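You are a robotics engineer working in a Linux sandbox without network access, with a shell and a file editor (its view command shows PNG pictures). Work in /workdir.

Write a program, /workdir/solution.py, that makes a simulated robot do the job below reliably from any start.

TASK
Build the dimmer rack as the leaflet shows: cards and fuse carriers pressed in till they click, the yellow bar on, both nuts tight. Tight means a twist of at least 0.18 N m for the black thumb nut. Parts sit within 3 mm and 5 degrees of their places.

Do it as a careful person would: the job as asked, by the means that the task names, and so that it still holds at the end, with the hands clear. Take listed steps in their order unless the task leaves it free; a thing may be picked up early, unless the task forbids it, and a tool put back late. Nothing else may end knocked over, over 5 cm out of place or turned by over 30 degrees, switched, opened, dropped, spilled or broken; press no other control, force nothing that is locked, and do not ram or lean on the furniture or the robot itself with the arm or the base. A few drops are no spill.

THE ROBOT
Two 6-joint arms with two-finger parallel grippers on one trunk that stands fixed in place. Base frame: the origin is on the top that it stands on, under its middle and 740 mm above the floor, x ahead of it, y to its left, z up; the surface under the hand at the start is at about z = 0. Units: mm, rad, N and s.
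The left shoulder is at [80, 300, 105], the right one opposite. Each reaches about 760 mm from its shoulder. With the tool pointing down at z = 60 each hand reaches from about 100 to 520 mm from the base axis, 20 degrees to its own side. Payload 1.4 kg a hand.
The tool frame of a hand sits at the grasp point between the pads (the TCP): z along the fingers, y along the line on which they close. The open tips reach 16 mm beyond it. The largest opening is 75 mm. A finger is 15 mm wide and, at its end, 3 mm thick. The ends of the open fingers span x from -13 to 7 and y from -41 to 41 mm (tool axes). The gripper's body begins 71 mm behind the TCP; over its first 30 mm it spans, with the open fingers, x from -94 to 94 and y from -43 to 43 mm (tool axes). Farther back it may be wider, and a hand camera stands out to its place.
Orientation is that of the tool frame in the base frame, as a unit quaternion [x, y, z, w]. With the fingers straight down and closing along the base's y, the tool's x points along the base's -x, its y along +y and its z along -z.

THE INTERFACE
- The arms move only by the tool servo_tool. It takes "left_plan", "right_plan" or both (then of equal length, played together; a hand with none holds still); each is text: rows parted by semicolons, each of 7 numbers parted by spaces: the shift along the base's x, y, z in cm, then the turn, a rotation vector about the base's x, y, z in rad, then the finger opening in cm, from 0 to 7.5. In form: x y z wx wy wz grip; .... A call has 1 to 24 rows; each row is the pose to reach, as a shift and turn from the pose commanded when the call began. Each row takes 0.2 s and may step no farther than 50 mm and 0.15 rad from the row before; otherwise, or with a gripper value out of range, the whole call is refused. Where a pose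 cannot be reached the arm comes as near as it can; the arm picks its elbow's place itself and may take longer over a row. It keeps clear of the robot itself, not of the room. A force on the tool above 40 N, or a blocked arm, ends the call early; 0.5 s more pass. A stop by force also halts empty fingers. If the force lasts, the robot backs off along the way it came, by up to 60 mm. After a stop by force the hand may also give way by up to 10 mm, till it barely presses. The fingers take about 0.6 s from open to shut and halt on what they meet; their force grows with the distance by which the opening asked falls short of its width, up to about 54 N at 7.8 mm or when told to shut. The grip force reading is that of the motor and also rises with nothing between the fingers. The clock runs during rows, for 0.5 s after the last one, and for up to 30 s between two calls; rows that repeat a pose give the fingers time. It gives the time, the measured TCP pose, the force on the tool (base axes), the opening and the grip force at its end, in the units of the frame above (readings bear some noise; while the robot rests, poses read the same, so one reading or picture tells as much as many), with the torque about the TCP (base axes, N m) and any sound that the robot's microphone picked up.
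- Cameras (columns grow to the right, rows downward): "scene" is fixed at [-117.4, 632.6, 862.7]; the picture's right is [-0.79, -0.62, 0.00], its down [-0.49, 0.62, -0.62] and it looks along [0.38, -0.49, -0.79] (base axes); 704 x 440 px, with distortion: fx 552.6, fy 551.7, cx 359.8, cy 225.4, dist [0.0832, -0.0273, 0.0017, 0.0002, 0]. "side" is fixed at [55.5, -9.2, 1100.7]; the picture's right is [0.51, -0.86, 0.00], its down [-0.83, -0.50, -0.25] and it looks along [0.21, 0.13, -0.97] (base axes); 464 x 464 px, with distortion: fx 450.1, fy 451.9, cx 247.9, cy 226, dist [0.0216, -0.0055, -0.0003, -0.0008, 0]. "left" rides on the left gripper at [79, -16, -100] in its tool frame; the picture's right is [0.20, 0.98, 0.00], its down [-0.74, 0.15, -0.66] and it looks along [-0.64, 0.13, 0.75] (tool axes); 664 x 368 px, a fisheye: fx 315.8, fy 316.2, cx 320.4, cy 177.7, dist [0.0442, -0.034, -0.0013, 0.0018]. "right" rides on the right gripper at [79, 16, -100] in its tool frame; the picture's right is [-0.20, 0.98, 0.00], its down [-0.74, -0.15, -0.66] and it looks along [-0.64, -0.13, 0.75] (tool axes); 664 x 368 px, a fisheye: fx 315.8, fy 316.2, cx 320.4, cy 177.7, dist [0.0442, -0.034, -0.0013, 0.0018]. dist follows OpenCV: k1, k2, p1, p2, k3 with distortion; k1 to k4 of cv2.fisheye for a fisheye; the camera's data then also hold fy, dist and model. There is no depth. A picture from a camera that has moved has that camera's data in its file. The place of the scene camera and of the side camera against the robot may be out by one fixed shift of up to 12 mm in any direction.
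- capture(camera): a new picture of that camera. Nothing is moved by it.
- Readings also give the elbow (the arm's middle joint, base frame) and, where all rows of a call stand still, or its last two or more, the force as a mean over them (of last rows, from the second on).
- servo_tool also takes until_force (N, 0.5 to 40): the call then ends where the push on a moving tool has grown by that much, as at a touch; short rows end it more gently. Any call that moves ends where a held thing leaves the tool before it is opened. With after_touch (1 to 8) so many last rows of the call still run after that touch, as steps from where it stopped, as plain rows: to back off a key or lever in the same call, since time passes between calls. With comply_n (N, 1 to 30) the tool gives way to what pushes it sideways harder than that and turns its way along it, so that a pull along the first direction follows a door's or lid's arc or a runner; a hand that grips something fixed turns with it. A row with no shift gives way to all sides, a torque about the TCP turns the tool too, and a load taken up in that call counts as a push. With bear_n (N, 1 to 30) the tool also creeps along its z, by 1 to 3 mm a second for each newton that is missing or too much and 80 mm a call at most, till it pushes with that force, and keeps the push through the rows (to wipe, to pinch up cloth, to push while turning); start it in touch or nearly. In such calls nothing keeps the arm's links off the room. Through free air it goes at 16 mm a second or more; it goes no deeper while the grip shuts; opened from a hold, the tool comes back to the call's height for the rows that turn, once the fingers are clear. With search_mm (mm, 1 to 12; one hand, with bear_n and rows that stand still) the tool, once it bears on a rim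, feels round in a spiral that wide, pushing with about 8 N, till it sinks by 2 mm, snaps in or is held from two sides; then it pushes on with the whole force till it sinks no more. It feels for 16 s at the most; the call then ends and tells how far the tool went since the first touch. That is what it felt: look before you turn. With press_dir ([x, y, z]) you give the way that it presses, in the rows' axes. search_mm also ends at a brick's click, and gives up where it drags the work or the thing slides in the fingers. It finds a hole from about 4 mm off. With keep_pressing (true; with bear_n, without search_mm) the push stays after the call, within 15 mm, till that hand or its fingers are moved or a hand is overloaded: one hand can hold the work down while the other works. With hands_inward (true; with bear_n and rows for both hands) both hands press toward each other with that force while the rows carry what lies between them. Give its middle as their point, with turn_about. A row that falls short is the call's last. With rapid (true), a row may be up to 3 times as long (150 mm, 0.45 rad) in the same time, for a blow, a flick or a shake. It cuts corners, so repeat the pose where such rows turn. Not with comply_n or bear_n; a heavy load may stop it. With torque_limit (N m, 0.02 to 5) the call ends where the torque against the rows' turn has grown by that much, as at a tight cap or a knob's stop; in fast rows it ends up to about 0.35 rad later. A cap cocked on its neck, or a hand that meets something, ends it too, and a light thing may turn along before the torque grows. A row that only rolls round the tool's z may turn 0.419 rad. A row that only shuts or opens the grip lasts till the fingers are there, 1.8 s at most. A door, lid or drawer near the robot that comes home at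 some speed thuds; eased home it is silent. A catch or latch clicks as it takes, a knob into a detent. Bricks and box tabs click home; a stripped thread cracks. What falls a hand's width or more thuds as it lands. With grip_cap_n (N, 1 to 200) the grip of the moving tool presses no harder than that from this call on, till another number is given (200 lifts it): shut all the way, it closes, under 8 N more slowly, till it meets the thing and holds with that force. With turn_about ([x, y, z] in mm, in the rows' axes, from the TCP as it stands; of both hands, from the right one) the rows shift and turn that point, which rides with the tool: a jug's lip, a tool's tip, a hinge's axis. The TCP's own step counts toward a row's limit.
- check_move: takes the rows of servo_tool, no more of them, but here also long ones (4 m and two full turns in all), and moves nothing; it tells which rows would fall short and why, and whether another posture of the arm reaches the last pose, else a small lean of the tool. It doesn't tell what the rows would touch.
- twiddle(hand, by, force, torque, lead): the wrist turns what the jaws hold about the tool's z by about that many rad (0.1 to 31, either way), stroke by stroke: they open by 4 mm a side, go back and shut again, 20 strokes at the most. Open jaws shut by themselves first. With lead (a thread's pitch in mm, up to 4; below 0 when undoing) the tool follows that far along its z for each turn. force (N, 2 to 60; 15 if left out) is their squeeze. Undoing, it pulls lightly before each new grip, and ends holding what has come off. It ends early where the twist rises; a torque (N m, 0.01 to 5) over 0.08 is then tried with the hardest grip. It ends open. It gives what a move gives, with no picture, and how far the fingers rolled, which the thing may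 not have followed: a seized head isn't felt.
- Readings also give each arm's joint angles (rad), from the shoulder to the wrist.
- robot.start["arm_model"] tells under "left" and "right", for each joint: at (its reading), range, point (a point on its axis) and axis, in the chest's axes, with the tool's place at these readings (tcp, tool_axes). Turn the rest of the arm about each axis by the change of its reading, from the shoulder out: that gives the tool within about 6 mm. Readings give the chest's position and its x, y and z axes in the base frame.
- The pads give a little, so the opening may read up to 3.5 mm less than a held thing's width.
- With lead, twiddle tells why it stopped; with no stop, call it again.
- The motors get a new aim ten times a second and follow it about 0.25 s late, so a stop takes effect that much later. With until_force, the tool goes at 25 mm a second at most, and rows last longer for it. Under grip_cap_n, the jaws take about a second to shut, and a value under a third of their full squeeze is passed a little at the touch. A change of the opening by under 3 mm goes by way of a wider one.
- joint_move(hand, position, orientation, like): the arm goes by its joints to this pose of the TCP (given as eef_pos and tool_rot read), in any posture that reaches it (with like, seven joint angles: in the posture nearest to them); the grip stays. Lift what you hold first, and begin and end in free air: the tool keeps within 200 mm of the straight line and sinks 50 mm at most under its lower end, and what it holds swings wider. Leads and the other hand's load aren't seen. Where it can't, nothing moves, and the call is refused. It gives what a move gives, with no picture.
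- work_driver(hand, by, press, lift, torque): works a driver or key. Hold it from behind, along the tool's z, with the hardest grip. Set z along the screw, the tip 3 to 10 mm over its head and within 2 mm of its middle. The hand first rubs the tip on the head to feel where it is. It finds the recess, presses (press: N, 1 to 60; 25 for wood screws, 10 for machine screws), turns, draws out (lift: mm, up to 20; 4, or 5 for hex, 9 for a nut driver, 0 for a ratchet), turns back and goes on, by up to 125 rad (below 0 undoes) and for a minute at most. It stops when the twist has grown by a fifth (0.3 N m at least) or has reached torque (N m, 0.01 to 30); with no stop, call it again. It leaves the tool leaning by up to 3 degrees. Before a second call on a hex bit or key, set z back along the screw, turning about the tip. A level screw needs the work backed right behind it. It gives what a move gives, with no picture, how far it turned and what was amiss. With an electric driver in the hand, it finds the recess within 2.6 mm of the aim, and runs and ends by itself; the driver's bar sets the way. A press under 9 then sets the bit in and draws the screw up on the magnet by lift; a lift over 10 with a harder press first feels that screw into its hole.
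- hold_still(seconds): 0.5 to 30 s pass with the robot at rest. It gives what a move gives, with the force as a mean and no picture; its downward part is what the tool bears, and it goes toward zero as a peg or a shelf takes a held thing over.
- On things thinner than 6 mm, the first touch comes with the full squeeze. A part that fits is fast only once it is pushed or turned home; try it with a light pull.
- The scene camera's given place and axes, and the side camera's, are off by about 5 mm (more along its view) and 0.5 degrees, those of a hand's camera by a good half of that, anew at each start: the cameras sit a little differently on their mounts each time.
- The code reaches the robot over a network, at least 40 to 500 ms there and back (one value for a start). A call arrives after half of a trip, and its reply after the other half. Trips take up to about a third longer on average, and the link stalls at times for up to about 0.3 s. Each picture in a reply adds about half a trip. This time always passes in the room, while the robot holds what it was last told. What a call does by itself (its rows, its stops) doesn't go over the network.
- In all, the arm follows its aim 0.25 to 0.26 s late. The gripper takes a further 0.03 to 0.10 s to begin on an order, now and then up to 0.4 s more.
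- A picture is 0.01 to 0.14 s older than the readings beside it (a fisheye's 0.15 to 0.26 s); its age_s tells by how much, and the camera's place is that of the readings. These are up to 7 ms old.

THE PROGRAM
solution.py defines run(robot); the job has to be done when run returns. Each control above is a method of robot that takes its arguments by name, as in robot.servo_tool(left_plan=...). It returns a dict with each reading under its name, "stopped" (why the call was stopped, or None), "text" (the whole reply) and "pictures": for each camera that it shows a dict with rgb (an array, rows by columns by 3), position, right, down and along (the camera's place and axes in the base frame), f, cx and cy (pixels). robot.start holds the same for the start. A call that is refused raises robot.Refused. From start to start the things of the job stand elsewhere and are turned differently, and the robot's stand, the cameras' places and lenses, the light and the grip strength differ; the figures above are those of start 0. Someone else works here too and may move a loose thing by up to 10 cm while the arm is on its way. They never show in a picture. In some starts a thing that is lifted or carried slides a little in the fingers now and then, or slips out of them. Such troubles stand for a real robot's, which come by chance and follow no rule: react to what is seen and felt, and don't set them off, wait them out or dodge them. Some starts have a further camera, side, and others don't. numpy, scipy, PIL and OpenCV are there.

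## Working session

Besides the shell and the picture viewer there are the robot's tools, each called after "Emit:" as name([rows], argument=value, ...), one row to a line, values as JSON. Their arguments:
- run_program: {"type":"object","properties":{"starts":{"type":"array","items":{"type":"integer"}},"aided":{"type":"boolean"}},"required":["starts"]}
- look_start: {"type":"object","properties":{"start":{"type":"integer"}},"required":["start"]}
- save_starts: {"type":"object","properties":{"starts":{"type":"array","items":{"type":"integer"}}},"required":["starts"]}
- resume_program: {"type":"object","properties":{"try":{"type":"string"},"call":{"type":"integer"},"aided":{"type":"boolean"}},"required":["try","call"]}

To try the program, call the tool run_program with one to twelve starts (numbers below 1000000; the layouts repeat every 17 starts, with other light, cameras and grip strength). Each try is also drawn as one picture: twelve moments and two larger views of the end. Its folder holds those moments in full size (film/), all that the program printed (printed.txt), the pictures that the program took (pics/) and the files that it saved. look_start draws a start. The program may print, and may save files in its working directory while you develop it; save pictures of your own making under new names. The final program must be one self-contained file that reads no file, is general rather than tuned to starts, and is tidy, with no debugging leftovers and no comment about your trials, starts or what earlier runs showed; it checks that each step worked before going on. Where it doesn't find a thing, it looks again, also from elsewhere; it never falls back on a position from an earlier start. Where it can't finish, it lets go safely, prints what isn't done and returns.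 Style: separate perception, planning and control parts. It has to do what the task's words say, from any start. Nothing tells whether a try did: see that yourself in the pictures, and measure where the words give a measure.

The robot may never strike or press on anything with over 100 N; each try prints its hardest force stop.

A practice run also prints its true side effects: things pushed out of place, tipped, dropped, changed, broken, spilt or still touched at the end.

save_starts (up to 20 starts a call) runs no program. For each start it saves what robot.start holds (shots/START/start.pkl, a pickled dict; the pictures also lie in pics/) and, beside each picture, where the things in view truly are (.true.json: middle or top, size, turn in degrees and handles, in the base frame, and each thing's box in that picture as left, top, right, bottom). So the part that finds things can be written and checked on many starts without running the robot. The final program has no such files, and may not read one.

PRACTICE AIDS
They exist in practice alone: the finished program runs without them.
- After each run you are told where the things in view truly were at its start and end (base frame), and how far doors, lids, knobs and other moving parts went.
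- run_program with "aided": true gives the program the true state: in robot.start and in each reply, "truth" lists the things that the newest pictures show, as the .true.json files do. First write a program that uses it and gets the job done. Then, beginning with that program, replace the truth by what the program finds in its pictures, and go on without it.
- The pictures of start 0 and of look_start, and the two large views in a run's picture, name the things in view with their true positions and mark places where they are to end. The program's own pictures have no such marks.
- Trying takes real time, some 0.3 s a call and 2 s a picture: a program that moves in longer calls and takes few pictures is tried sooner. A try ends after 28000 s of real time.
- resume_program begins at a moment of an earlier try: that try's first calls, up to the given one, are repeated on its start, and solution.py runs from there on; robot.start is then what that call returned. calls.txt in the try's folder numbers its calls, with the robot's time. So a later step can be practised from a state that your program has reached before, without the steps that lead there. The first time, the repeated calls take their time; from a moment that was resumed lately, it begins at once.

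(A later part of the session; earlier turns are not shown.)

```bash
cd /workdir && wc runs/009_start2/dev.txt && grep -v "servo_tool\|settle\|  look " runs/009_start2/dev.txt | cut -c1-260 | head -150
```

```text
  1526  28953 170939 runs/009_start2/dev.txt
[141 c47 v18 cpu25]    found power card [-158.97   61.94   31.53] tilt 52 gain 2.35 share 0.91
[141 c47 v18 cpu25]    found control card [-168.42 -144.2    18.21] tilt 74 gain 2.33 share 0.89
[141 c47 v18 cpu25]    found triac card [140.72 215.36  18.99] tilt 92 gain 2.28 share 0.85
[141 c47 v18 cpu25]    found bar [-120.24  251.35   23.21] tilt 1 gain 2.29 share 0.97
[141 c47 v18 cpu25]    found triac card [ 31.86 331.06  37.6 ] tilt 77 gain 2.31 share 0.83
[141 c47 v18 cpu25]    found triac card [  97.18 -198.19   19.28] tilt 88 gain 2.12 share 0.81
[141 c47 v18 cpu25]    found nut [ -88.06 -154.1    15.5 ] tilt 1 gain 2.12 share 0.91
[141 c47 v18 cpu25]    found nut [78.94 89.81 15.66] tilt 6 gain 1.68 share 0.91
[141 c47 v18 cpu25]    found fuse carrier [ -90.03 -392.51   20.78] tilt 1 gain 1.34 share 0.75
[141 c47 v18 cpu25]    found fuse carrier [ -85.03 -441.37   20.79] tilt 1 gain 1.27 share 0.82
[141 c47 v18 cpu25]    found fuse carrier [ -33.86 -400.76   20.73] tilt 2 gain 1.29 share 0.79
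[141 c47 v18 cpu25] PLACE card 3
[143 c47 v18 cpu26]   route control card [-168.42 -144.2    18.21] pick left pass cost 2.8 w2@[46. 10. 79.] z[-0.5 -0.9  0. ] x[ 0.9 -0.5  0. ] w11@[12.  0. 89.] z[ 0.8  0.  -0.6] x[-0.6  0.  -0.8] [-158.75   22.81  302.24]
[159 c49 v19 cpu26]       locate control card gain 2.45 share 0.91 cells 2304 by [-0.62 -0.2   0.22  0.19  0.09 -0.14]
[171 c57 v19 cpu26]       gripped control card width 2.0 gap 1.4 off [-1.1   0.38  1.4   0.06 -0.08  0.06]
[175 c59 v20 cpu26]       locate control card gain 2.27 share 0.87 cells 2227 by [ 0.25  0.02 -1.13  0.1  -0.42 -1.12]
[175 c59 v20 cpu27]   route control card [-168.66 -142.04   49.12] held left pass cost 2.0 w2@[46. 10. 80.] z[-0.5 -0.9  0. ] x[ 0.9 -0.5 -0. ] w11@[12.  0. 89.] z[ 0.9  0.  -0.5] x[-0.5  0.  -0.9] [-167.05  -45.12  215.61]
[181 c61 v21 cpu27]       locate control card gain 1.88 share 0.89 cells 2219 by [ 0.38  0.31  1.22 -0.12  0.11  0.05]
[187 c63 v22 cpu27]       locate control card gain 1.91 share 0.87 cells 547 by [ 0.02  0.63 -0.1  -0.2  -0.11  0.28]
[202 c72 v22 cpu27]       gripped control card width 11.2 gap 11.2 off [-0.24  0.03  0.44  0.01  0.01  0.01]
[208 c75 v23 cpu27]       locate control card gain 1.87 share 0.69 cells 851 by [ 0.11 -0.55 -1.07 -0.03 -0.15  0.21]
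[208 c75 v23 cpu27]       again  control card gain 1.94 share 0.77 cells 931 by [-0.25 -0.48 -1.76  0.42  0.57  0.16]
[208 c75 v23 cpu27]   route control card [-209.16  -81.82  191.37] held right fit cost 0.1 w11@[12.  1. 91.] z[ 0.9 -0.  -0.5] x[-0.5 -0.  -0.9] False [-20.64   0.81 117.79]
[227 c80 v25 cpu28]       locate control card gain 1.75 share 0.82 cells 4896 by [-1.55  0.57 -0.88 -0.36 -0.07  0.03]
[240 c87 v27 cpu28]       locate control card gain 1.66 share 0.84 cells 5099 by [-0.7   0.27  0.16 -0.46 -0.15  0.16]
[240 c87 v27 cpu28]       lined up [ 0.51 -1.63  4.61 -0.15 -0.55  0.2 ]
[253 c94 v29 cpu29]       locate control card gain 1.75 share 0.83 cells 5038 by [-0.43  0.07  0.04 -0.17 -0.04  0.1 ]
[253 c94 v29 cpu29]       lined up [ 0.04 -0.88 -2.15 -0.2  -0.2   0.19]
[263 c99 v29 cpu29]       down 58.0 [ 0.61  0.83 63.08 -0.05  0.08 -0.09] 0]]
[269 c100 v29 cpu29]       down 10 [-0.17  0.97 12.16 -0.15  0.1  -0.15] 0]]
[273 c101 v29 cpu29]       down -4 [ 0.76  0.39  5.88 -0.05 -0.41 -0.1 ] 0]]
[278 c103 v31 cpu29]       locate control card gain 1.63 share 0.74 cells 1997 by [ 0.42 -0.36  0.66  0.04  0.15 -0.05]
[278 c103 v31 cpu29]       ended at [ 1.06 -0.14  6.83 -0.03 -0.35 -0.27]
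[286 c107 v33 cpu29]       locate control card gain 1.63 share 0.83 cells 2210 by [ 0.06 -0.53 -0.32 -0.59  0.31  0.07]
[286 c107 v33 cpu29]       released [ 0.85 -1.19  6.51 -0.62 -0.04 -0.2 ]
[286 c107 v33 cpu29] PLACE card 1
[287 c107 v33 cpu30]   route power card [-158.97   61.94   31.53] pick left pass cost 2.8 w2@[45.  7. 79.] z[-0.3 -1.   0. ] x[-1.   0.3  0. ] w11@[12.  0. 89.] z[ 0.9  0.  -0.5] x[-0.5  0.  -0.9] [-70.68  70.46 319.85]
[297 c110 v34 cpu30]       locate power card gain 2.29 share 0.87 cells 4639 by [ 0.29  0.63 -0.3   0.31  0.03  0.07]
[304 c116 v34 cpu30]       gripped power card width 2.0 gap 1.7 off [-0.01  0.36 -0.48 -0.11  0.01 -0.12]
[308 c118 v35 cpu31]       locate power card gain 2.25 share 0.79 cells 5320 by [-0.95  0.26 -0.74 -0.36 -0.32 -0.72]
[309 c118 v35 cpu31]   route power card [-164.03   65.84   64.29] held left pass cost 2.0 w2@[47.  8. 80.] z[-0.2 -1.  -0. ] x[-1.   0.2  0. ] w11@[12.  0. 89.] z[ 0.9  0.  -0.5] x[-0.5  0.  -0.9] [-163.36    4.63  325.82]
[315 c120 v36 cpu31]       locate power card gain 2.26 share 0.90 cells 5324 by [ 1.06 -0.71 -0.33 -0.04  0.03  0.7 ]
[321 c122 v37 cpu31]       locate power card gain 0.93 share 0.79 cells 853 by [-0.11 -2.03  0.47  0.75  0.16 -0.23]
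[336 c131 v37 cpu31]       gripped power card width 11.2 gap 24.9 off [ 0.11 -0.65  0.11  0.18 -0.13 -0.17]
[340 c133 v37 cpu31] TROUBLE the fingers didn't get the power card
[340 c133 v37 cpu31]   route power card [-185.4   -23.5   272.18] held left pass cost 2.1 w2@[46. 11. 79.] z[-0.3 -1.   0. ] x[-1.   0.3  0. ] w11@[12.  0. 89.] z[ 0.9  0.  -0.5] x[-0.5  0.  -0.9] [-16.36 -30.8  249.26]
[345 c135 v38 cpu32]       locate power card gain 2.19 share 0.83 cells 5359 by [-1.41  1.48  0.04 -0.51 -0.13 -0.21]
[349 c137 v39 cpu32]       locate power card gain 1.77 share 0.87 cells 928 by [-0.01 -1.06 -0.7  -0.09 -0.34 -0.07]
[364 c146 v39 cpu32]       gripped power card width 11.2 gap 11.5 off [-1.28 -0.79  0.44  0.38 -0.34  0.29]
[370 c149 v40 cpu32]       locate power card gain 1.09 share 0.80 cells 1188 by [-0.71  0.11 -0.03  0.17  0.96  0.66]
[371 c149 v40 cpu32]   route power card [-48.56 -64.49 198.75] held right fit cost 0.2 w11@[12. -0. 90.] z[ 0.9 -0.  -0.5] x[-0.5  0.  -0.9] False [-20.4   59.97 116.85]
[389 c154 v42 cpu33]       locate power card gain 1.20 share 0.74 cells 3852 by [ 0.84 -0.18 -0.46 -0.5  -0.16 -0.06]
[401 c161 v44 cpu33]       locate power card gain 1.04 share 0.75 cells 3771 by [-1.16  0.48 -0.36  0.21  0.   -0.13]
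[401 c161 v44 cpu33]       lined up [-0.31 -1.13 -1.87 -0.07 -0.16  0.02]
[412 c168 v46 cpu33]       locate power card gain 1.00 share 0.79 cells 3741 by [-0.6  -0.02  0.44 -0.09 -0.04 -0.03]
[412 c168 v46 cpu33]       lined up [ 0.97 -1.06  1.06 -0.08 -0.21 -0.07]
[422 c173 v46 cpu33]       down 58.0 [ 0.27  0.78 62.88  0.16 -0.2  -0.  ] 0]]
[429 c174 v46 cpu33]       down 10 [ 0.34  0.19 12.23 -0.23 -0.34 -0.24] 0]]
[433 c175 v46 cpu33]       down -4 [ 0.19  0.86  6.03 -0.13 -0.43 -0.18] 0]]
[437 c177 v48 cpu34]       locate power card gain 1.12 share 0.75 cells 1102 by [-0.38  0.14  0.56 -0.43 -0.05 -0.53]
[437 c177 v48 cpu34]       ended at [-0.05  0.02  6.79 -0.58 -0.63 -0.86]
[444 c181 v50 cpu34]       locate power card gain 1.15 share 0.70 cells 1194 by [-0.14 -0.55 -0.07  0.37  0.15  0.06]
[444 c181 v50 cpu34]       again  power card gain 1.15 share 0.70 cells 1194 by [-0.14 -0.55 -0.07  0.37  0.15  0.06]
[444 c181 v50 cpu34]       released [-0.32 -0.2   6.72 -0.2  -0.49 -0.8 ]
[444 c181 v50 cpu34] PLACE card 2
[446 c181 v50 cpu36]   route triac card [ 31.86 331.06  37.6 ] pick left pass cost 3.2 w2@[-44.  10.  79.] z[ 0.5 -0.9  0. ] x[-0.9 -0.5  0. ] w11@[11.  0. 88.] z[ 0.6  0.  -0.8] x[-0.8  0.  -0.6] [ 15.32 -54.85 314.85]
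[451 c183 v51 cpu36]       locate triac card gain 2.44 share 0.90 cells 1962 by [ 0.27  0.04  0.18 -0.34  0.07 -0.02]
[463 c192 v51 cpu36]       gripped triac card width 2.0 gap 1.4 off [-0.06 -0.39 -0.24  0.26 -0.06 -0.08]
[467 c194 v52 cpu36]       locate triac card gain 2.26 share 0.88 cells 2039 by [-0.53  0.14 -0.13 -0.24 -0.3   0.74]
[468 c194 v52 cpu36]   route triac card [ 31.18 331.46  73.58] held left pass cost 2.4 w2@[-43.  10.  79.] z[ 0.5 -0.9 -0. ] x[-0.9 -0.5  0. ] w11@[11.  0. 88.] z[ 0.6  0.  -0.8] x[-0.8  0.  -0.6] [  6.59  49.53 297.5 ]
[480 c197 v53 cpu36]       locate triac card gain 1.94 share 0.92 cells 2050 by [ 0.33  0.32 -0.52  0.1   0.32 -0.07]
[485 c199 v54 cpu36]       locate triac card gain 2.11 share 0.89 cells 1183 by [ 0.55 -0.41 -0.83 -0.16  0.19 -0.41]
[499 c208 v54 cpu36]       gripped triac card width 11.2 gap 11.2 off [-0.9  -0.95  0.31  0.31  0.24 -0.17]
[506 c211 v55 cpu36]       locate triac card gain 1.34 share 0.88 cells 1421 by [ 0.93  0.68 -0.29  0.8  -0.22  0.24]
[506 c211 v55 cpu36]   route triac card [ 67.54  57.   284.91] held right fit cost 0.6 w11@[12. -0. 89.] z[ 0.6 -0.  -0.8] x[-0.8 -0.  -0.6] False [-18.61  29.94 118.49]
[523 c216 v57 cpu37]       locate triac card gain 1.14 share 0.85 cells 5301 by [-2.11  0.57 -0.13  0.13  0.33 -0.11]
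[533 c223 v59 cpu37]       locate triac card gain 1.14 share 0.83 cells 5165 by [ 0.82 -0.25  0.05 -0.32 -0.16  0.08]
[533 c223 v59 cpu37]       lined up [ 0.09 -1.19 -0.24 -0.23 -0.28 -0.01]
[543 c230 v61 cpu38]       locate triac card gain 1.10 share 0.85 cells 5060 by [-0.19  0.05  0.16 -0.06 -0.06 -0.03]
[543 c230 v61 cpu38]       lined up [-0.31 -0.98  2.17  0.07 -0.26 -0.28]
[552 c235 v61 cpu38]       down 58.0 [-0.57  0.6  57.56 -0.04  0.19 -0.17] 0]]
[558 c236 v61 cpu38]       down 10 [-0.63  0.79 10.28  0.11  0.19 -0.23] 0]]
[561 c237 v61 cpu38]       down -4 [-0.    1.31  6.65  0.69 -0.32 -0.15] 0]]
[564 c239 v63 cpu38]       locate triac card gain 1.74 share 0.77 cells 1843 by [ 0.05 -0.54  0.57 -0.41 -0.33  0.01]
[564 c239 v63 cpu38]       ended at [ 0.72  0.27  6.64  0.25 -0.77 -0.25]
[571 c243 v65 cpu38]       locate triac card gain 2.15 share 0.81 cells 2024 by [ 0.4  -1.07 -0.72 -1.45  0.59  0.14]
[571 c243 v65 cpu38]       released [ 0.6  -2.06  5.91 -1.2  -0.18 -0.11]
[571 c243 v65 cpu38] PLACE card 4
[573 c243 v65 cpu40]   route triac card [  97.18 -198.19   19.28] pick right pass cost 4.6 w2@[45.  7. 79.] z[-0.3 -1.   0. ] x[ 1.  -0.3  0. ] w11@[ 4.  0. 89.] z[ 0.8  0.  -0.6] x[-0.6  0.  -0.8] [-207.41 -129.87  202.9 ]
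[579 c245 v66 cpu41]       locate triac card gain 2.00 share 0.83 cells 2428 by [-0.11  0.43 -0.61 -0.91 -0.07 -0.13]
[589 c253 v66 cpu41]       gripped triac card width 2.0 gap 1.7 off [ 0.32 -0.86  0.32  0.26  0.05 -0.05]
[593 c255 v67 cpu41]       locate triac card gain 2.00 share 0.83 cells 2178 by [ 2.62  0.78 -0.18  0.47 -0.03 -0.05]
[594 c255 v67 cpu41]   route triac card [  96.15 -197.84   53.97] held right pass cost 2.9 w2@[43.  7. 79.] z[-0.3 -1.   0. ] x[ 1.  -0.3  0. ] w11@[ 3.  0. 88.] z[ 0.6  0.  -0.8] x[-0.8  0.  -0.6] [-56.26  -8.84 218.4 ]
[599 c257 v68 cpu41]       locate triac card gain 1.67 share 0.82 cells 2167 by [ 0.71 -0.13  0.08 -0.67  0.24  0.22]
[614 c260 v69 cpu42]       locate triac card gain 2.16 share 0.82 cells 1332 by [-0.89  0.5  -0.4   0.11 -0.66  0.  ]
[626 c267 v69 cpu42]       gripped triac card width 11.2 gap 11.2 off [-0.9  -1.07  1.    0.06 -0.1   0.2 ]
[632 c270 v70 cpu42]       locate triac card gain 1.78 share 0.82 cells 1206 by [-2.18  1.16  0.03  0.82  0.72  0.29]
[632 c270 v70 cpu42]   route triac card [-32.07  38.57 227.72] held left fit cost 0.4 w11@[ 5. -1. 88.] z[ 0.6 -0.  -0.8] x[-0.8 -0.  -0.6] False [-25.25 -30.5  117.93]
[657 c276 v72 cpu43]       locate triac card gain 1.04 share 0.83 cells 4430 by [-1.72 -1.18 -1.06 -0.64  0.28 -0.49]
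[670 c283 v74 cpu43]       locate triac card gain 0.99 share 0.79 cells 4395 by [ 0.43  0.39  0.06  0.2  -0.14  0.09]
[670 c283 v74 cpu43]       lined up [ 0.97  0.87 -0.38  0.31 -0.28 -0.08]
[683 c290 v76 cpu44]       locate triac card gain 0.86 share 0.80 cells 4355 by [-0.98 -0.64  0.29 -0.4   0.14 -0.23]
[683 c290 v76 cpu44]       lined up [-0.13 -1.11  0.08 -0.37  0.19 -0.2 ]
[692 c295 v76 cpu44]       down 58.0 [-1.43 -1.21 58.62  0.07  0.25 -0.17] 0]]
[699 c296 v76 cpu44]       down 10 [-1.03 -0.11 11.31  0.14  0.25 -0.02] 0]]
[704 c297 v76 cpu44]       down -4 [-0.7  -1.08  5.8  -0.53 -0.27 -0.18] 0]]
[708 c299 v78 cpu44]       locate triac card gain 1.45 share 0.76 cells 2529 by [ 0.21  0.54  0.54  0.3  -0.09  0.1 ]
[708 c299 v78 cpu44]       ended at [ 0.15 -0.17  6.32 -0.28 -0.5  -0.12]
[717 c303 v80 cpu44]       locate triac card gain 1.65 share 0.81 cells 2975 by [ 0.55  0.4  -0.03  0.44  0.54 -0.09]
[717 c303 v80 cpu44]       released [ 0.23  0.62  6.28  0.16  0.04 -0.21]
[717 c303 v80 cpu44] PLACE card 5
[718 c303 v80 cpu45]   route triac card [140.72 215.36  18.99] pick left pass cost 4.7 w2@[-40.   9.  79.] z[-0.7 -0.7  0. ] x[ 0.7 -0.7  0. ] w11@[19.  0. 88.] z[ 0.6  0.  -0.8] x[-0.8  0.  -0.6] [-186.71  104.05  200.88]
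[725 c305 v81 cpu45]       locate triac card gain 2.45 share 0.85 cells 2569 by [-0.01 -0.96  0.57 -0.3   0.07 -0.56]
[740 c314 v81 cpu45]       gripped triac card width 2.0 gap 1.7 off [-0.94 -0.21 -1.03 -0.15 -0.   -0.38]
[746 c316 v82 cpu46]       locate triac card gain 2.34 share 0.75 cells 2329 by [-0.41  0.69  0.17 -0.06  0.36  0.26]
[746 c316 v82 cpu46]   route triac card [141.78 211.53  53.9 ] held left pass cost 2.8 w2@[-39.  10.  79.] z[-0.7 -0.7 -0. ] x[ 0.7 -0.7  0. ] w11@[19.  0. 88.] z[ 0.6  0.  -0.8] x[-0.8  0.  -0.6] [-184.96   20.21  200.17]
[754 c318 v83 cpu46]       locate triac card gain 1.71 share 0.78 cells 2688 by [-0.54  0.3   0.19  0.29 -0.51 -0.02]
[761 c320 v84 cpu46]       locate triac card gain 2.06 share 0.86 cells 1216 by [-0.03 -0.44 -1.45 -1.04  0.3  -0.19]
[769 c324 v84 cpu46]       gripped triac card width 11.2 gap 11.2 off [ 0.42 -0.85  0.53  0.51 -0.06  0.04]
[775 c327 v85 cpu46]       locate triac card gain 1.32 share 0.77 cells 1415 by [-1.81  1.04 -1.85  1.03  0.    0.58]
[775 c327 v85 cpu46]   route triac card [-174.16   57.38  168.14] held right fit cost 0.3 w11@[21. -1. 90.] z[ 0.6 -0.  -0.8] x[-0.8 -0.  -0.6] False [ -9.3  -60.33 119.24]
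[818 c329 v86 cpu63]       locate triac card gain 1.65 share 0.77 cells 1414 by [ 0.16 -0.81  0.58 -0.48 -0.3   0.14]
[826 c334 v87 cpu63]       locate triac card gain 1.60 share 0.78 cells 1409 by [-0.32  1.02 -0.59  0.09  0.32 -0.04]
[826 c334 v87 cpu63]       lined up [ 1.25 -2.02 -0.4   0.16  0.19 -0.15]
[835 c340 v88 cpu63]       locate triac card gain 1.62 share 0.85 cells 1417 by [ 0.19 -0.78  0.61 -0.19 -0.33  0.08]
[835 c340 v88 cpu63]       lined up [ 2.85 -1.86  0.25 -0.07 -0.62 -0.07]
[839 c342 v88 cpu63]       down 58.0 [-0.12  0.78 57.2  -0.23  0.44  0.12] 0]]
[844 c343 v88 cpu63]       down 10 [-0.57  1.81 11.03  0.14  0.08  0.13] 0]]
[848 c344 v88 cpu63]       down -4 [ 0.26  1.7   4.49  0.14 -0.24  0.12] 0]]
[850 c345 v89 cpu63]       locate triac card gain 1.69 share 0.84 cells 1177 by [-0.97 -1.12  0.13 -0.67  0.26 -0.32]
[850 c345 v89 cpu63]       ended at [-0.23 -0.98  4.73 -0.55 -0.05 -0.3 ]
[856 c348 v90 cpu63]       locate triac card gain 2.16 share 0.85 cells 1119 by [-0.01 -0.3   0.08 -0.03  0.1   0.4 ]
[856 c348 v90 cpu63]       released [-0.33 -1.31  4.82 -0.58  0.05  0.11]
[856 c348 v90 cpu63] PLACE fuse carrier 1
[858 c348 v90 cpu65]   route fuse carrier [ -33.86 -400.76   20.73] pick right fit cost 1.1 w16@[ 1.  0. 33.] z[-0.4  0.  -0.9] x[ 0.9  0.  -0.4] False [-116.44   48.81   72.09]
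[865 c350 v91 cpu65]       locate fuse carrier gain 1.72 share 0.67 cells 346 by [-0.23 -0.17 -0.79 -0.43 -0.33 -0.07]
[865 c350 v91 cpu65]       again  fuse carrier gain 1.72 share 0.67 cells 346 by [-0.23 -0.17 -0.79 -0.43 -0.33 -0.07]
[875 c359 v91 cpu65]       gripped fuse carrier width 16.0 gap 14.6 off [ 0.62 -0.97  0.85  0.03 -0.02 -0.22]
[879 c361 v92 cpu66]       locate fuse carrier gain 1.64 share 0.60 cells 366 by [ 0.61 -1.49  0.25  0.99 -0.56  0.02]
[879 c361 v92 cpu66]       again  fuse carrier gain 1.64 share 0.60 cells 366 by [ 0.61 -1.49  0.25  0.99 -0.56  0.02]
[879 c361 v92 cpu66]   route fuse carrier [ -32.91 -402.03   55.11] held right fit cost 0.6 w16@[-0.  3. 32.] z[-0.1 -0.4 -0.9] x[ 0.2  0.9 -0.4] False [-112.85   43.48   70.8 ]
[906 c368 v94 cpu67]       locate fuse carrier gain 1.39 share 0.70 cells 591 by [1.14 2.11 1.54 1.27 0.33 0.11]
[906 c368 v94 cpu67]       again  fuse carrier gain 1.39 share 0.70 cells 591 by [1.14 2.11 1.54 1.27 0.33 0.11]
[921 c375 v96 cpu67]       locate fuse carrier gain 1.20 share 0.67 cells 586 by [ 0.17 -0.3  -0.08  0.39  0.18 -0.01]
[921 c375 v96 cpu67]       again  fuse carrier gain 1.20 share 0.67 cells 586 by [ 0.17 -0.3  -0.08  0.39  0.18 -0.01]
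[921 c375 v96 cpu67]       lined up [ 1.08 -2.93 -0.03  0.14  0.24  0.11]
[936 c382 v98 cpu68]       locate fuse carrier gain 1.22 share 0.64 cells 573 by [-1.32  0.82 -0.06 -0.42  0.46 -0.1 ]
[936 c382 v98 cpu68]       again  fuse carrier gain 1.22 share 0.64 cells 573 by [-1.32  0.82 -0.06 -0.42  0.46 -0.1 ]
[936 c382 v98 cpu68]       lined up [-0.81 -1.57  3.36 -0.63  0.5  -0.35]
[947 c386 v98 cpu68]       down -4 [-0.32  1.07  6.5  -0.28  0.37 -0.09] 0]]
```

View /workdir/runs/009_start2/film.png

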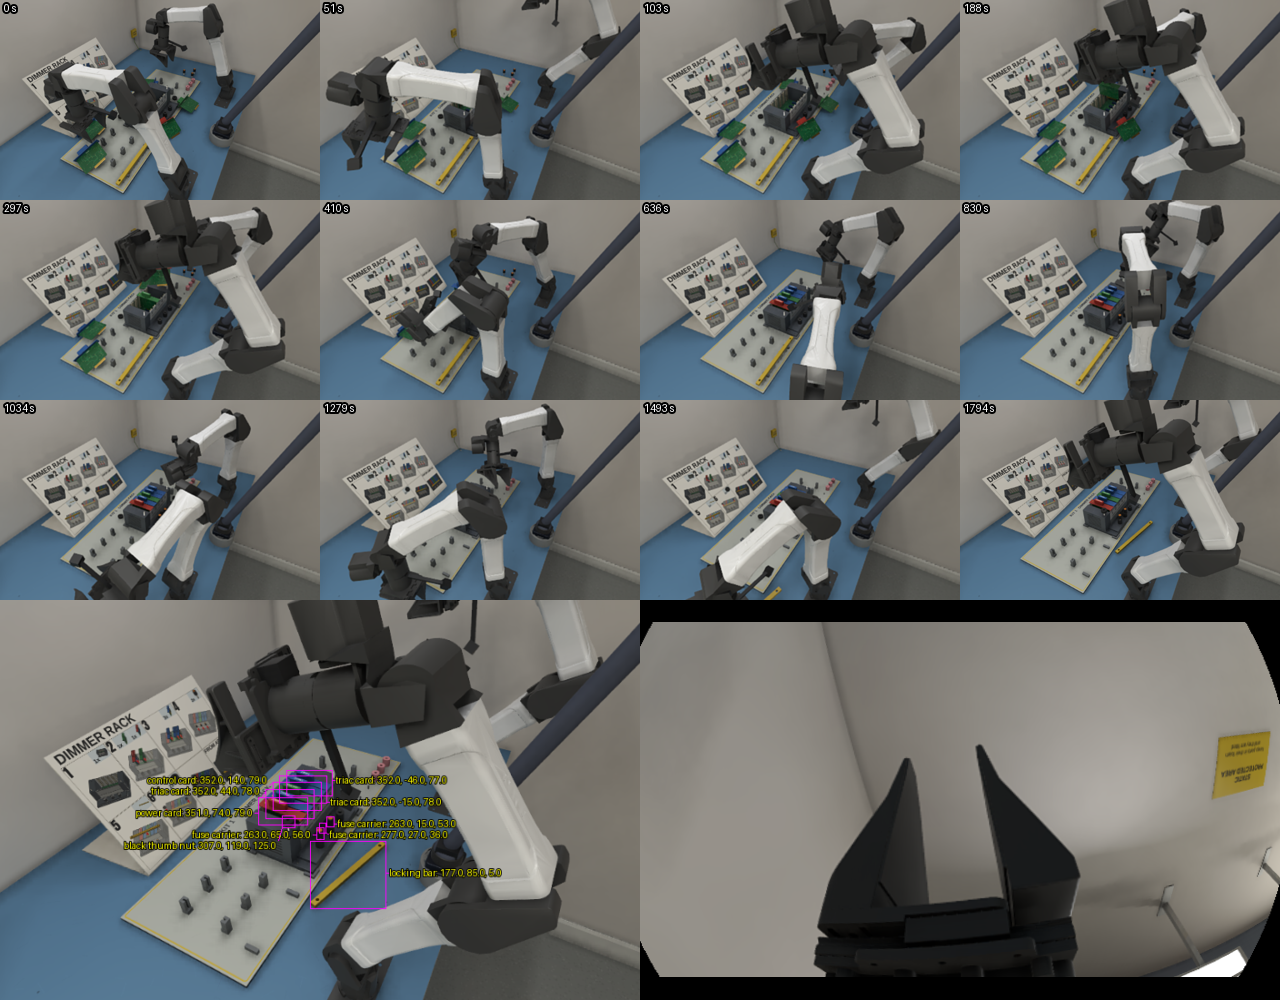

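```bash
cd /workdir && awk 'NR>=95 && NR<=175' runs/009_start2/dev.txt | cut -c1-220
```

```text
[200 c71 v22 cpu27]     servo_tool right {'right_plan': 3} t 174.5 F [-0.5, -1.3, -0.9] gap 27.4 0.0  
[202 c72 v22 cpu27]     servo_tool right {'right_plan': 2} t 175.9 F [0.7, -0.1, -0.1] gap 11.2 59.3  
[202 c72 v22 cpu27]       gripped control card width 11.2 gap 11.2 off [-0.24  0.03  0.44  0.01  0.01  0.01]
[204 c73 v22 cpu27]     servo_tool left {'left_plan': 2} t 177.2 F [-0.5, -0.2, 1.0] gap 18.5 0.0  
[206 c74 v22 cpu27]     servo_tool left {'left_plan': 6} t 179.2 F [0.1, 0.7, -0.7] gap 18.5 0.0  
[208 c75 v23 cpu27]       look right share 0.76 off [-1.08 -0.72 -0.85  0.02 -0.12  0.01]
[208 c75 v23 cpu27]       locate control card gain 1.87 share 0.69 cells 851 by [ 0.11 -0.55 -1.07 -0.03 -0.15  0.21]
[208 c75 v23 cpu27]       again  control card gain 1.94 share 0.77 cells 931 by [-0.25 -0.48 -1.76  0.42  0.57  0.16]
[208 c75 v23 cpu27]   route control card [-209.16  -81.82  191.37] held right fit cost 0.1 w11@[12.  1. 91.] z[ 0.9 -0.  -0.5] x[-0.5 -0.  -0.9] False [-20.64   0.81 117.79]
[213 c76 v23 cpu27]     servo_tool left {'left_plan': 18} t 184.2 F [0.4, -0.1, 0.1] gap 18.5 0.1  
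[218 c77 v23 cpu27]     servo_tool right {'right_plan': 16} t 188.1 F [0.1, -0.8, -0.8] gap 10.9 59.2  
[223 c78 v23 cpu28]     servo_tool left {'left_plan': 14} t 191.9 F [0.3, -0.4, 0.7] gap 75.0 0.0  
[225 c79 v24 cpu28]       look left share 0.89 off [ 0.71  0.4  -1.62  0.02  0.41  0.18]
[226 c80 v25 cpu28]       look right share 0.85 off [-0.57 -2.72 -1.42  0.17  0.1  -0.28]
[227 c80 v25 cpu28]       locate control card gain 1.75 share 0.82 cells 4896 by [-1.55  0.57 -0.88 -0.36 -0.07  0.03]
[228 c81 v25 cpu28]     servo_tool right {'right_plan': 3} t 194.1 F [-0.3, 1.1, -0.5] gap 10.9 59.1  
[228 c81 v25 cpu28]          settle [-1.78  0.37 -1.9 ] [ 0.18  0.46 -0.63  1.31  0.06  0.65]
[230 c82 v25 cpu28]     servo_tool right {'right_plan': 3} t 195.5 F [0.3, 0.4, 0.1] gap 10.9 59.1  
[230 c82 v25 cpu28]          settle [-0.36  0.52 -2.97] [-0.05  0.27  0.03  0.18  0.4   0.1 ]
[232 c83 v25 cpu28]     servo_tool right {'right_plan': 3} t 196.8 F [-0.1, 0.4, -0.9] gap 10.9 59.2  
[232 c83 v25 cpu28]          settle [ 0.9   0.24 -1.54] [-0.06  0.26  0.03 -0.2  -0.09 -0.04]
[234 c84 v25 cpu28]     servo_tool right {'right_plan': 3} t 198.2 F [0.1, 0.2, -1.1] gap 10.9 59.5  
[234 c84 v25 cpu28]          settle [ 0.47  0.22 -0.81] [ 0.02  0.06  0.21 -0.39 -0.16 -0.1 ]
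[236 c85 v25 cpu28]     servo_tool right {'right_plan': 3} t 199.5 F [-0.4, 1.1, -1.6] gap 10.9 59.3  
[238 c86 v26 cpu28]       look right share 0.85 off [-0.71 -0.62 -1.14  0.1   0.32 -0.08]
[240 c87 v27 cpu28]       look left share 0.87 off [ 0.68  0.48 -1.36  0.06  0.33  0.07]
[240 c87 v27 cpu28]       locate control card gain 1.66 share 0.84 cells 5099 by [-0.7   0.27  0.16 -0.46 -0.15  0.16]
[240 c87 v27 cpu28]       lined up [ 0.51 -1.63  4.61 -0.15 -0.55  0.2 ]
[242 c88 v27 cpu28]     servo_tool right {'right_plan': 3} t 201.7 F [0.5, 1.3, -0.8] gap 10.9 58.5  
[242 c88 v27 cpu28]          settle [ 0.21 -1.29  4.51] [-0.02 -0.41 -0.25  0.18 -0.24 -0.33]
[244 c89 v27 cpu28]     servo_tool right {'right_plan': 3} t 203.0 F [0.9, 0.0, -0.2] gap 10.9 58.8  
[244 c89 v27 cpu28]          settle [ 0.25 -0.25  1.55] [-0.1  -0.36  0.26 -0.44  0.2  -0.25]
[246 c90 v27 cpu28]     servo_tool right {'right_plan': 3} t 204.4 F [0.1, -0.4, -1.5] gap 10.9 58.4  
[246 c90 v27 cpu28]          settle [-0.74 -0.48  1.  ] [ 0.05 -0.04 -0.29  0.58 -0.03  0.2 ]
[248 c91 v27 cpu28]     servo_tool right {'right_plan': 3} t 205.7 F [-0.2, 0.5, -0.1] gap 10.9 59.3  
[248 c91 v27 cpu28]          settle [-0.43 -0.78  0.91] [-0.02 -0.07 -0.21  0.49  0.01  0.12]
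[249 c92 v27 cpu28]     servo_tool right {'right_plan': 3} t 207.0 F [-0.1, -0.3, 0.0] gap 10.9 59.2  
[251 c93 v28 cpu28]       look right share 0.78 off [-1.06 -0.55 -0.39  0.09  0.29  0.01]
[253 c94 v29 cpu28]       look left share 0.89 off [-0.09  0.03 -0.56 -0.01  0.27  0.13]
[253 c94 v29 cpu29]       locate control card gain 1.75 share 0.83 cells 5038 by [-0.43  0.07  0.04 -0.17 -0.04  0.1 ]
[253 c94 v29 cpu29]       lined up [ 0.04 -0.88 -2.15 -0.2  -0.2   0.19]
[253 c94 v29 cpu29]          settle [-0.3  -0.52 -2.12] [ 0.06 -0.23  0.89 -0.91 -0.12 -0.42]
[255 c95 v29 cpu29]     servo_tool right {'right_plan': 3} t 209.2 F [0.2, -1.3, -0.3] gap 10.9 59.1  
[255 c95 v29 cpu29]          settle [-0.7  -0.25  0.74] [ 0.01 -0.2   0.03  0.13  0.16 -0.01]
[257 c96 v29 cpu29]     servo_tool right {'right_plan': 3} t 210.6 F [-0.7, -0.8, -0.3] gap 10.9 58.9  
[257 c96 v29 cpu29]          settle [ 0.22 -0.16  0.35] [-0.1  -0.1   0.03 -0.07  0.23 -0.14]
[259 c97 v29 cpu29]     servo_tool right {'right_plan': 3} t 211.9 F [-0.9, -0.3, -0.4] gap 10.9 59.0  
[259 c97 v29 cpu29]          settle [-0.19  0.37 -0.23] [ 0.06  0.18 -0.25  0.32 -0.06  0.21]
[260 c98 v29 cpu29]     servo_tool right {'right_plan': 3} t 213.3 F [0.3, -0.3, -0.2] gap 10.9 58.9  
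[263 c99 v29 cpu29]     servo_tool right {'right_plan': 6, 'until_force': 10} t 215.2 F [-0.3, 0.0, 2.5] gap 10.9 59.1  
[263 c99 v29 cpu29]       down 58.0 [ 0.61  0.83 63.08 -0.05  0.08 -0.09] 0]]
[269 c100 v29 cpu29]     servo_tool right {'right_plan': 14, 'until_force': 15} t 218.8 F [0.0, 0.3, 0.3] gap 10.9 59.3  
[269 c100 v29 cpu29]       down 10 [-0.17  0.97 12.16 -0.15  0.1  -0.15] 0]]
[273 c101 v29 cpu29]     servo_tool right {'right_plan': 6, 'until_force': 35} t 220.7 F [-2.4, -1.6, 4.0] gap 10.9 58.8  
[273 c101 v29 cpu29]       down -4 [ 0.76  0.39  5.88 -0.05 -0.41 -0.1 ] 0]]
[276 c102 v30 cpu29]       look right share 0.66 off [ 0.78  0.86 -0.53  0.27 -0.21 -0.15]
[278 c103 v31 cpu29]       look left share 0.88 off [-0.21 -0.08 -0.46 -0.01  0.18  0.08]
[278 c103 v31 cpu29]       locate control card gain 1.63 share 0.74 cells 1997 by [ 0.42 -0.36  0.66  0.04  0.15 -0.05]
[278 c103 v31 cpu29]       ended at [ 1.06 -0.14  6.83 -0.03 -0.35 -0.27]
[280 c104 v31 cpu29]     servo_tool right {'right_plan': 2} t 223.0 F [0.5, -0.6, 0.3] gap 17.1 0.1  
[282 c105 v31 cpu29]     servo_tool right {'right_plan': 5} t 224.8 F [0.3, 0.1, -1.7] gap 17.1 0.1  
[284 c106 v32 cpu29]       look right share 0.72 off [-1.41 -0.18  0.36 -0.02  0.18 -0.  ]
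[286 c107 v33 cpu29]       look left share 0.89 off [-0.36 -0.14 -0.01 -0.01  0.15  0.07]
[286 c107 v33 cpu29]       locate control card gain 1.63 share 0.83 cells 2210 by [ 0.06 -0.53 -0.32 -0.59  0.31  0.07]
[286 c107 v33 cpu29]       released [ 0.85 -1.19  6.51 -0.62 -0.04 -0.2 ]
[286 c107 v33 cpu29] PLACE card 1
[287 c107 v33 cpu30]   route power card [-158.97   61.94   31.53] pick left pass cost 2.8 w2@[45.  7. 79.] z[-0.3 -1.   0. ] x[-1.   0.3  0. ] w11@[12.  0. 89.] z[ 0.9  0.  -0.5] x[-0.5  0.  -0.9] [-70.68  70.46 319.85]
[291 c108 v33 cpu30]     servo_tool right {'right_plan': 13} t 230.1 F [0.5, -1.3, -0.7] gap 17.1 0.0  
[295 c109 v33 cpu30]     servo_tool left {'left_plan': 20} t 234.8 F [0.0, 1.1, 0.7] gap 18.2 0.0  
[297 c110 v34 cpu30]       look left share 0.75 off [-0.45  1.09  0.56  0.22 -0.07 -0.06]
[297 c110 v34 cpu30]       locate power card gain 2.29 share 0.87 cells 4639 by [ 0.29  0.63 -0.3   0.31  0.03  0.07]
[298 c111 v34 cpu30]     servo_tool left {'left_plan': 4} t 236.8 F [0.9, 0.9, -0.3] gap 18.2 0.2  
[298 c111 v34 cpu30]          settle [ 1.22 -1.64 -1.32] [-0.07  0.95  0.01 -0.82 -0.24 -0.08]
[299 c112 v34 cpu30]     servo_tool left {'left_plan': 3} t 238.2 F [0.5, 0.0, -0.1] gap 18.2 0.1  
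[299 c112 v34 cpu30]          settle [ 1.29 -0.97  0.14] [-0.03  0.35  0.02 -0.61 -0.05 -0.07]
[300 c113 v34 cpu30]     servo_tool left {'left_plan': 3} t 239.5 F [0.2, -0.5, 0.0] gap 18.2 0.1  
[300 c113 v34 cpu30]          settle [ 0.38 -0.3   0.43] [-0.07 -0.04  0.01 -0.18  0.08  0.04]
[302 c114 v34 cpu30]     servo_tool left {'left_plan': 7, 'until_force': 12} t 241.6 F [0.0, -0.2, -0.2] gap 18.2 0.1  
[302 c114 v34 cpu30]          settle [ 0.13 -0.36  0.76] [-0.    0.28 -0.44  0.41 -0.07  0.23]
[303 c115 v34 cpu30]     servo_tool left {'left_plan': 3} t 243.0 F [-0.2, 0.0, 0.0] gap 18.2 0.1  
[303 c115 v34 cpu30]          settle [-0.37  0.53 -0.17] [ 0.03 -0.18  0.05  0.19  0.06 -0.04]
```

```bash
cd /workdir && grep -v "servo_tool\|settle\|  look \|locate\|again" runs/009_start2/dev.txt | cut -c1-330 | awk '/PLACE fuse carrier 1/{f=1} f' | head -90
```

```text
[856 c348 v90 cpu63] PLACE fuse carrier 1
[858 c348 v90 cpu65]   route fuse carrier [ -33.86 -400.76   20.73] pick right fit cost 1.1 w16@[ 1.  0. 33.] z[-0.4  0.  -0.9] x[ 0.9  0.  -0.4] False [-116.44   48.81   72.09]
[875 c359 v91 cpu65]       gripped fuse carrier width 16.0 gap 14.6 off [ 0.62 -0.97  0.85  0.03 -0.02 -0.22]
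[879 c361 v92 cpu66]   route fuse carrier [ -32.91 -402.03   55.11] held right fit cost 0.6 w16@[-0.  3. 32.] z[-0.1 -0.4 -0.9] x[ 0.2  0.9 -0.4] False [-112.85   43.48   70.8 ]
[921 c375 v96 cpu67]       lined up [ 1.08 -2.93 -0.03  0.14  0.24  0.11]
[936 c382 v98 cpu68]       lined up [-0.81 -1.57  3.36 -0.63  0.5  -0.35]
[947 c386 v98 cpu68]       down -4 [-0.32  1.07  6.5  -0.28  0.37 -0.09] 0]]
[951 c388 v100 cpu68]       ended at [-0.18  0.48  6.59  0.39  1.24 -0.2 ]
[959 c392 v102 cpu69]       released [-0.5   0.27  6.72  0.23  0.11 -0.24]
[959 c392 v102 cpu69] PLACE fuse carrier 2
[961 c392 v102 cpu70]   route fuse carrier [ -85.03 -441.37   20.79] pick right fit cost 1.0 w16@[ 1.  0. 33.] z[-0.4  0.  -0.9] x[ 0.9  0.  -0.4] False [-113.19   -4.44   72.09]
[976 c403 v103 cpu70]       gripped fuse carrier width 16.0 gap 14.6 off [ 0.24  0.51  0.67 -0.08  0.21 -0.19]
[980 c405 v104 cpu71]   route fuse carrier [ -85.66 -444.3    59.03] held right fit cost 0.7 w16@[-2. -0. 32.] z[ 0.4 -0.1 -0.9] x[-0.8  0.4 -0.4] False [-115.79   -4.41   70.6 ]
[1026 c417 v108 cpu73]       lined up [-1.03 -0.18 -1.59  0.73  1.1  -0.08]
[1043 c424 v110 cpu74] LOST fuse carrier
[1176 c472 v130 cpu93] TROUBLE a fuse carrier is nowhere to be seen
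[1177 c472 v130 cpu94]   route fuse carrier [ -90.03 -392.51   20.78] pick right fit cost 1.0 w16@[ 1.  0. 33.] z[-0.4  0.  -0.9] x[ 0.9  0.  -0.4] False [-113.19   -4.44   72.09]
[1190 c483 v131 cpu94]       gripped fuse carrier width 16.0 gap 14.6 off [ 0.74 -0.36 -0.03 -0.18  0.19  0.04]
[1194 c485 v132 cpu95]   route fuse carrier [ -86.67 -394.81   58.85] held right fit cost 0.3 w16@[-1.  0. 33.] z[ 0.4 -0.1 -0.9] x[-0.9  0.2 -0.4] False [-113.2    -4.66   72.52]
[1237 c499 v136 cpu97]       lined up [10.   -4.66 -2.95 -0.52 -0.1   0.17]
[1254 c506 v138 cpu98]       lined up [ 7.79 -2.78  2.38 -0.63  0.34 -0.17]
[1269 c511 v138 cpu98]       down -4 [ 5.78 -1.98 20.46 -1.17 -1.79  0.02] 0.0, 1.0]]
stops so far: 1, the hardest at 40 N
[1273 c513 v140 cpu98]       ended at [ 6.38 -2.15 20.09 -2.51 -1.48 -0.22]
[1281 c517 v142 cpu98]       released [ 1.8  -1.08  3.08 -0.75 -3.55 -0.12]
[1281 c517 v142 cpu98] PLACE fuse carrier 3
[1393 c555 v158 cpu114] TROUBLE a fuse carrier is nowhere to be seen
[1480 c591 v174 cpu125]    found fuse carrier [-97.73  12.01  37.52] tilt 92 gain 1.14 share 0.68
[1482 c591 v174 cpu127] TROUBLE there is no way to get a fuse carrier to its place
[1484 c591 v174 cpu129] TROUBLE there is no way to get a fuse carrier to its place
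[1484 c591 v174 cpu129] PLACE bar
[1486 c591 v174 cpu131]   route bar [-120.24  251.35   23.21] pick left lay cost 12.8 w14@[0. 1. 9.] z[ 0.  -0.2 -1. ] x[ 0.   1.  -0.2] False [-148.35  427.17   18.84]
[1501 c601 v175 cpu131]       gripped bar width 14.0 gap 13.2 off [ 0.89  1.37 -0.09  0.06 -0.07 -0.19]
[1505 c603 v176 cpu132]   route bar [-119.75  251.57   61.32] held left lay cost 12.4 w14@[ 0. -1. 10.] z[ 0.   0.2 -1. ] x[ 0.  -1.  -0.2] False [-96.38 474.16  19.44]
[1525 c614 v178 cpu134]   route bar [-94.73 476.13   6.77] pick left lay cost 13.0 w14@[0. 0. 9.] z[ 0.  0. -1.] x[-0.  1.  0.] False [-203.24  477.12   19.05]
[1535 c623 v179 cpu134]       gripped bar width 14.0 gap 13.2 off [-0.71  0.5  -0.42 -0.1  -0.09  0.22]
[1539 c625 v180 cpu135]   route bar [-95.59 476.67  43.05] held left lay cost 12.5 w14@[-0.  0.  8.] z[-0. -0. -1.] x[ 0. -1.  0.] False [-159.96  457.51   18.5 ]
[1552 c632 v182 cpu137]   route bar [-161.86  458.17    6.09] pick left lay cost 13.1 w14@[0. 0. 9.] z[ 0.  0. -1.] x[ 0. -1.  0.] False [-144.37  443.56   19.05]
[1562 c641 v183 cpu137]       gripped bar width 14.0 gap 13.2 off [ 0.99 -0.65  0.62 -0.04  0.21 -0.47]
[1567 c643 v184 cpu138]   route bar [-161.13  458.6    43.93] held left lay cost 12.6 w14@[ 0. -1.  8.] z[-0.  0. -1.] x[ 0. -1. -0.] False [-130.14  453.96   18.16]
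[1581 c651 v186 cpu139]   route bar [-128.15  454.86    5.52] pick left lay cost 13.2 w14@[0. 0. 9.] z[ 0.  0. -1.] x[-0.  1.  0.] False [-138.72  421.02   19.05]
[1589 c658 v187 cpu140]       gripped bar width 14.0 gap 13.2 off [-0.3   0.26  0.28  0.01 -0.06 -0.02]
[1593 c660 v188 cpu141]   route bar [-129.19  455.55   40.69] held left lay cost 12.5 w14@[ 0. -0.  9.] z[-0.  0. -1.] x[ 0. -1. -0.] False [-131.98  428.43   18.73]
[1605 c668 v190 cpu141] TROUBLE the bar doesn't get to its place
[1606 c668 v190 cpu142]   route bar [-133.78  429.36    5.55] pick left lay cost 13.2 w14@[0. 0. 9.] z[ 0.  0. -1.] x[ 0. -1.  0.] False [-144.01  425.54   19.05]
[1614 c676 v191 cpu142]       gripped bar width 14.0 gap 13.2 off [-0.33  0.06  0.49 -0.06  0.05 -0.05]
[1618 c678 v192 cpu143]   route bar [-134.73  429.54   42.04] held left lay cost 12.6 w14@[0. 0. 8.] z[-0.  0. -1.] x[ 0. -1. -0.] False [-133.61  442.26   17.95]
[1634 c688 v194 cpu145]   route bar [-132.47  443.74    5.76] pick left lay cost 13.1 w14@[0. 0. 9.] z[ 0.  0. -1.] x[ 0. -1.  0.] False [-207.49  478.88   19.05]
[1644 c699 v195 cpu145]       gripped bar width 14.0 gap 13.2 off [0.06 0.34 0.59 0.1  0.09 0.04]
[1648 c701 v196 cpu146]   route bar [-132.04  444.4    42.51] held left lay cost 12.5 w14@[ 1. -0.  8.] z[-0.  0. -1.] x[ 0. -1. -0.] False [-161.68  450.04   18.29]
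[1663 c711 v198 cpu148]   route bar [-160.95  453.04    6.18] pick left lay cost 13.1 w14@[0. 0. 9.] z[ 0.  0. -1.] x[ 0. -1.  0.] False [-143.35  418.81   19.05]
[1674 c722 v199 cpu148]       gripped bar width 14.0 gap 13.2 off [ 0.95 -0.48  1.05 -0.07  0.26 -0.09]
[1678 c724 v200 cpu149]   route bar [-160.43  453.42   42.62] held left lay cost 12.6 w14@[ 1. -1.  8.] z[-0.  0. -1.] x[ 0. -1. -0.] False [-141.91  478.58   17.59]
[1694 c733 v202 cpu151]   route bar [-138.82  479.13    5.83] pick left lay cost 13.1 w14@[0. 0. 9.] z[ 0.  0. -1.] x[-0.  1.  0.] False [-158.57  453.65   19.05]
[1704 c744 v203 cpu151]       gripped bar width 14.0 gap 13.2 off [ 0.67 -0.23  0.32  0.07  0.2  -0.17]
[1708 c746 v204 cpu152]   route bar [-139.65  479.11   42.13] held left lay cost 12.5 w14@[ 0. -0.  8.] z[-0.  0. -1.] x[ 0. -1. -0.] False [-185.59  111.27   18.29]
[1731 c758 v206 cpu153] TROUBLE the bar doesn't get to its place
[1733 c758 v206 cpu155]   route bar [-183.66  110.19    5.4 ] pick left lay cost 13.2 w14@[0. 0. 9.] z[ 0.  0. -1.] x[-0.  1.  0.] False [-235.66   75.98   19.05]
[1743 c766 v207 cpu155]       gripped bar width 14.0 gap 13.2 off [-0.28  0.29  0.21  0.12 -0.11  0.21]
[1747 c768 v208 cpu156]   route bar [-184.2   111.87   40.68] held left lay cost 12.4 w14@[0. 0. 9.] z[-0.  0. -1.] x[ 0. -1. -0.] False [-201.54  108.72   18.93]
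[1759 c775 v210 cpu158]   route bar [-200.46  109.05    4.92] pick left lay cost 13.3 w14@[0. 0. 9.] z[ 0.  0. -1.] x[-0.  1.  0.] False [-123.64  414.81   19.05]
[1767 c781 v211 cpu158]       gripped bar width 14.0 gap 13.2 off [ 0.76 -0.69  0.94  0.15  0.14 -0.04]
[1772 c783 v212 cpu159]   route bar [-200.46  110.94   40.78] held left lay cost 12.6 w14@[ 0. -0.  9.] z[ 0.1 -0.  -1. ] x[ 0. -1.  0.] False [-173.9   458.14   18.9 ]
[1794 c794 v214 cpu161]   route bar [-171.57  459.05    7.42] pick left lay cost 12.9 w14@[0. 1. 9.] z[ 0.  -0.2 -1. ] x[ 0.   1.  -0.2] False [-197.99  462.87   18.84]
[1803 c803 v215 cpu161]       gripped bar width 14.0 gap 12.9 off [-1.59 -0.11 -0.1  -0.09 -0.07 -0.05]
[1806 c805 v216 cpu162]   route bar [-172.61  459.34   42.88] held left lay cost 12.4 w14@[-0.  1. 10.] z[-0.   0.2 -1. ] x[ 0.  -1.  -0.2] False [-99.25 436.56  19.6 ]
[1823 c815 v218 cpu164]   route bar [-97.72 435.79   5.76] pick left lay cost 13.1 w14@[0. 0. 9.] z[ 0.  0. -1.] x[ 0. -1.  0.] False [-152.53  427.16   19.05]
[1833 c824 v219 cpu164]       gripped bar width 14.0 gap 13.2 off [ 0.05 -0.29  0.14 -0.09  0.04  0.14]
[1837 c826 v220 cpu165]   route bar [-97.5  435.72  43.09] held left lay cost 12.5 w14@[0. 0. 9.] z[-0.  0. -1.] x[ 0. -1. -0.] False [-196.47   74.46   18.79]
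[1857 c837 v222 cpu166] TROUBLE the bar doesn't get to its place
[1857 c837 v222 cpu166] PLACE nut 1
[1858 c837 v222 cpu167]   route nut [78.94 89.81 15.66] pick left fit cost 2.1 w26@[0. 0. 9.] z[ 0.  0. -1.] x[-1.  0.  0.] False [-68.  104.5 140. ]
[1872 c847 v223 cpu167]       gripped nut width 26.0 gap 24.1 off [-0.18 -0.35  0.48 -0.07 -0.09 -0.06]
[1876 c849 v224 cpu168]   route nut [79.79 90.92 47.33] held left fit cost 0.7 w26@[-0.  0. 10.] z[-0.  0. -1.] x[-1.  0.  0.] False [-67.85 104.31 140.85]
[1913 c863 v228 cpu170]       lined up [ 0.7   0.22  0.42 -0.13 -0.03 -0.34]
[1924 c870 v230 cpu170]       lined up [ 0.52  0.4   1.03  0.13 -0.92 -0.06]
[1933 c875 v230 cpu170]       down [-0.1   0.3  -1.91  0.04 -0.12  0.19] [-0.85  0.05  0.17  1.32  0.13  1.8 ]
[2000 c876 v230 cpu170]     twiddle left {'hand': 'left', 'by': 25.0, 'force': 15, 'torque': 0.3, 'lead': 0.8} t 1704.0 F [-0.5, -0.1, 0.2] gap 0.0 45.5 the grip shut on nothing {'stops so far': '1, the hardest at 40 N', 'fingers rolled': 8.343, 'strokes': 4}
[2000 c876 v230 cpu170]       twiddled [ 3.92 -1.71  9.59  7.06 -2.27 81.6 ] [-0.76  0.24 -0.11  1.4   0.1   0.45] 0]]
stops so far: 1, the hardest at 40 N
fingers rolled: 8.343
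strokes: 4
stopped: the grip shut on nothing
[2005 c879 v231 cpu170] PLACE nut 2
[2005 c879 v231 cpu170]   route nut [ -88.06 -154.1    15.5 ] pick right fit cost 2.3 w26@[0. 0. 7.] z[ 0.  0. -1.] x[-1.  0.  0.] False [ -68.  -104.5  138. ]
[2021 c889 v232 cpu171]       gripped nut width 26.0 gap 23.8 off [ 0.71  0.72  0.77 -0.02 -0.03  0.21]
[2026 c891 v233 cpu171]   route nut [ -91.52 -157.89   48.33] held right fit cost 1.2 w26@[-0. -2.  9.] z[-0. -0. -1.] x[ 0.3  1.  -0. ] False [ -67.21 -106.22  139.63]
[2054 c903 v237 cpu172]       lined up [-2.53 -3.48 -0.11 -0.3   0.1  -0.11]
[2065 c910 v239 cpu172]       lined up [-2.27 -3.31  1.28 -0.75 -0.21  0.04]
[2073 c915 v239 cpu172]       down [ 0.7  -0.21  2.09  0.08 -0.73  0.15] [ 0.55  0.17  0.01  1.44 -0.02  1.85]
```

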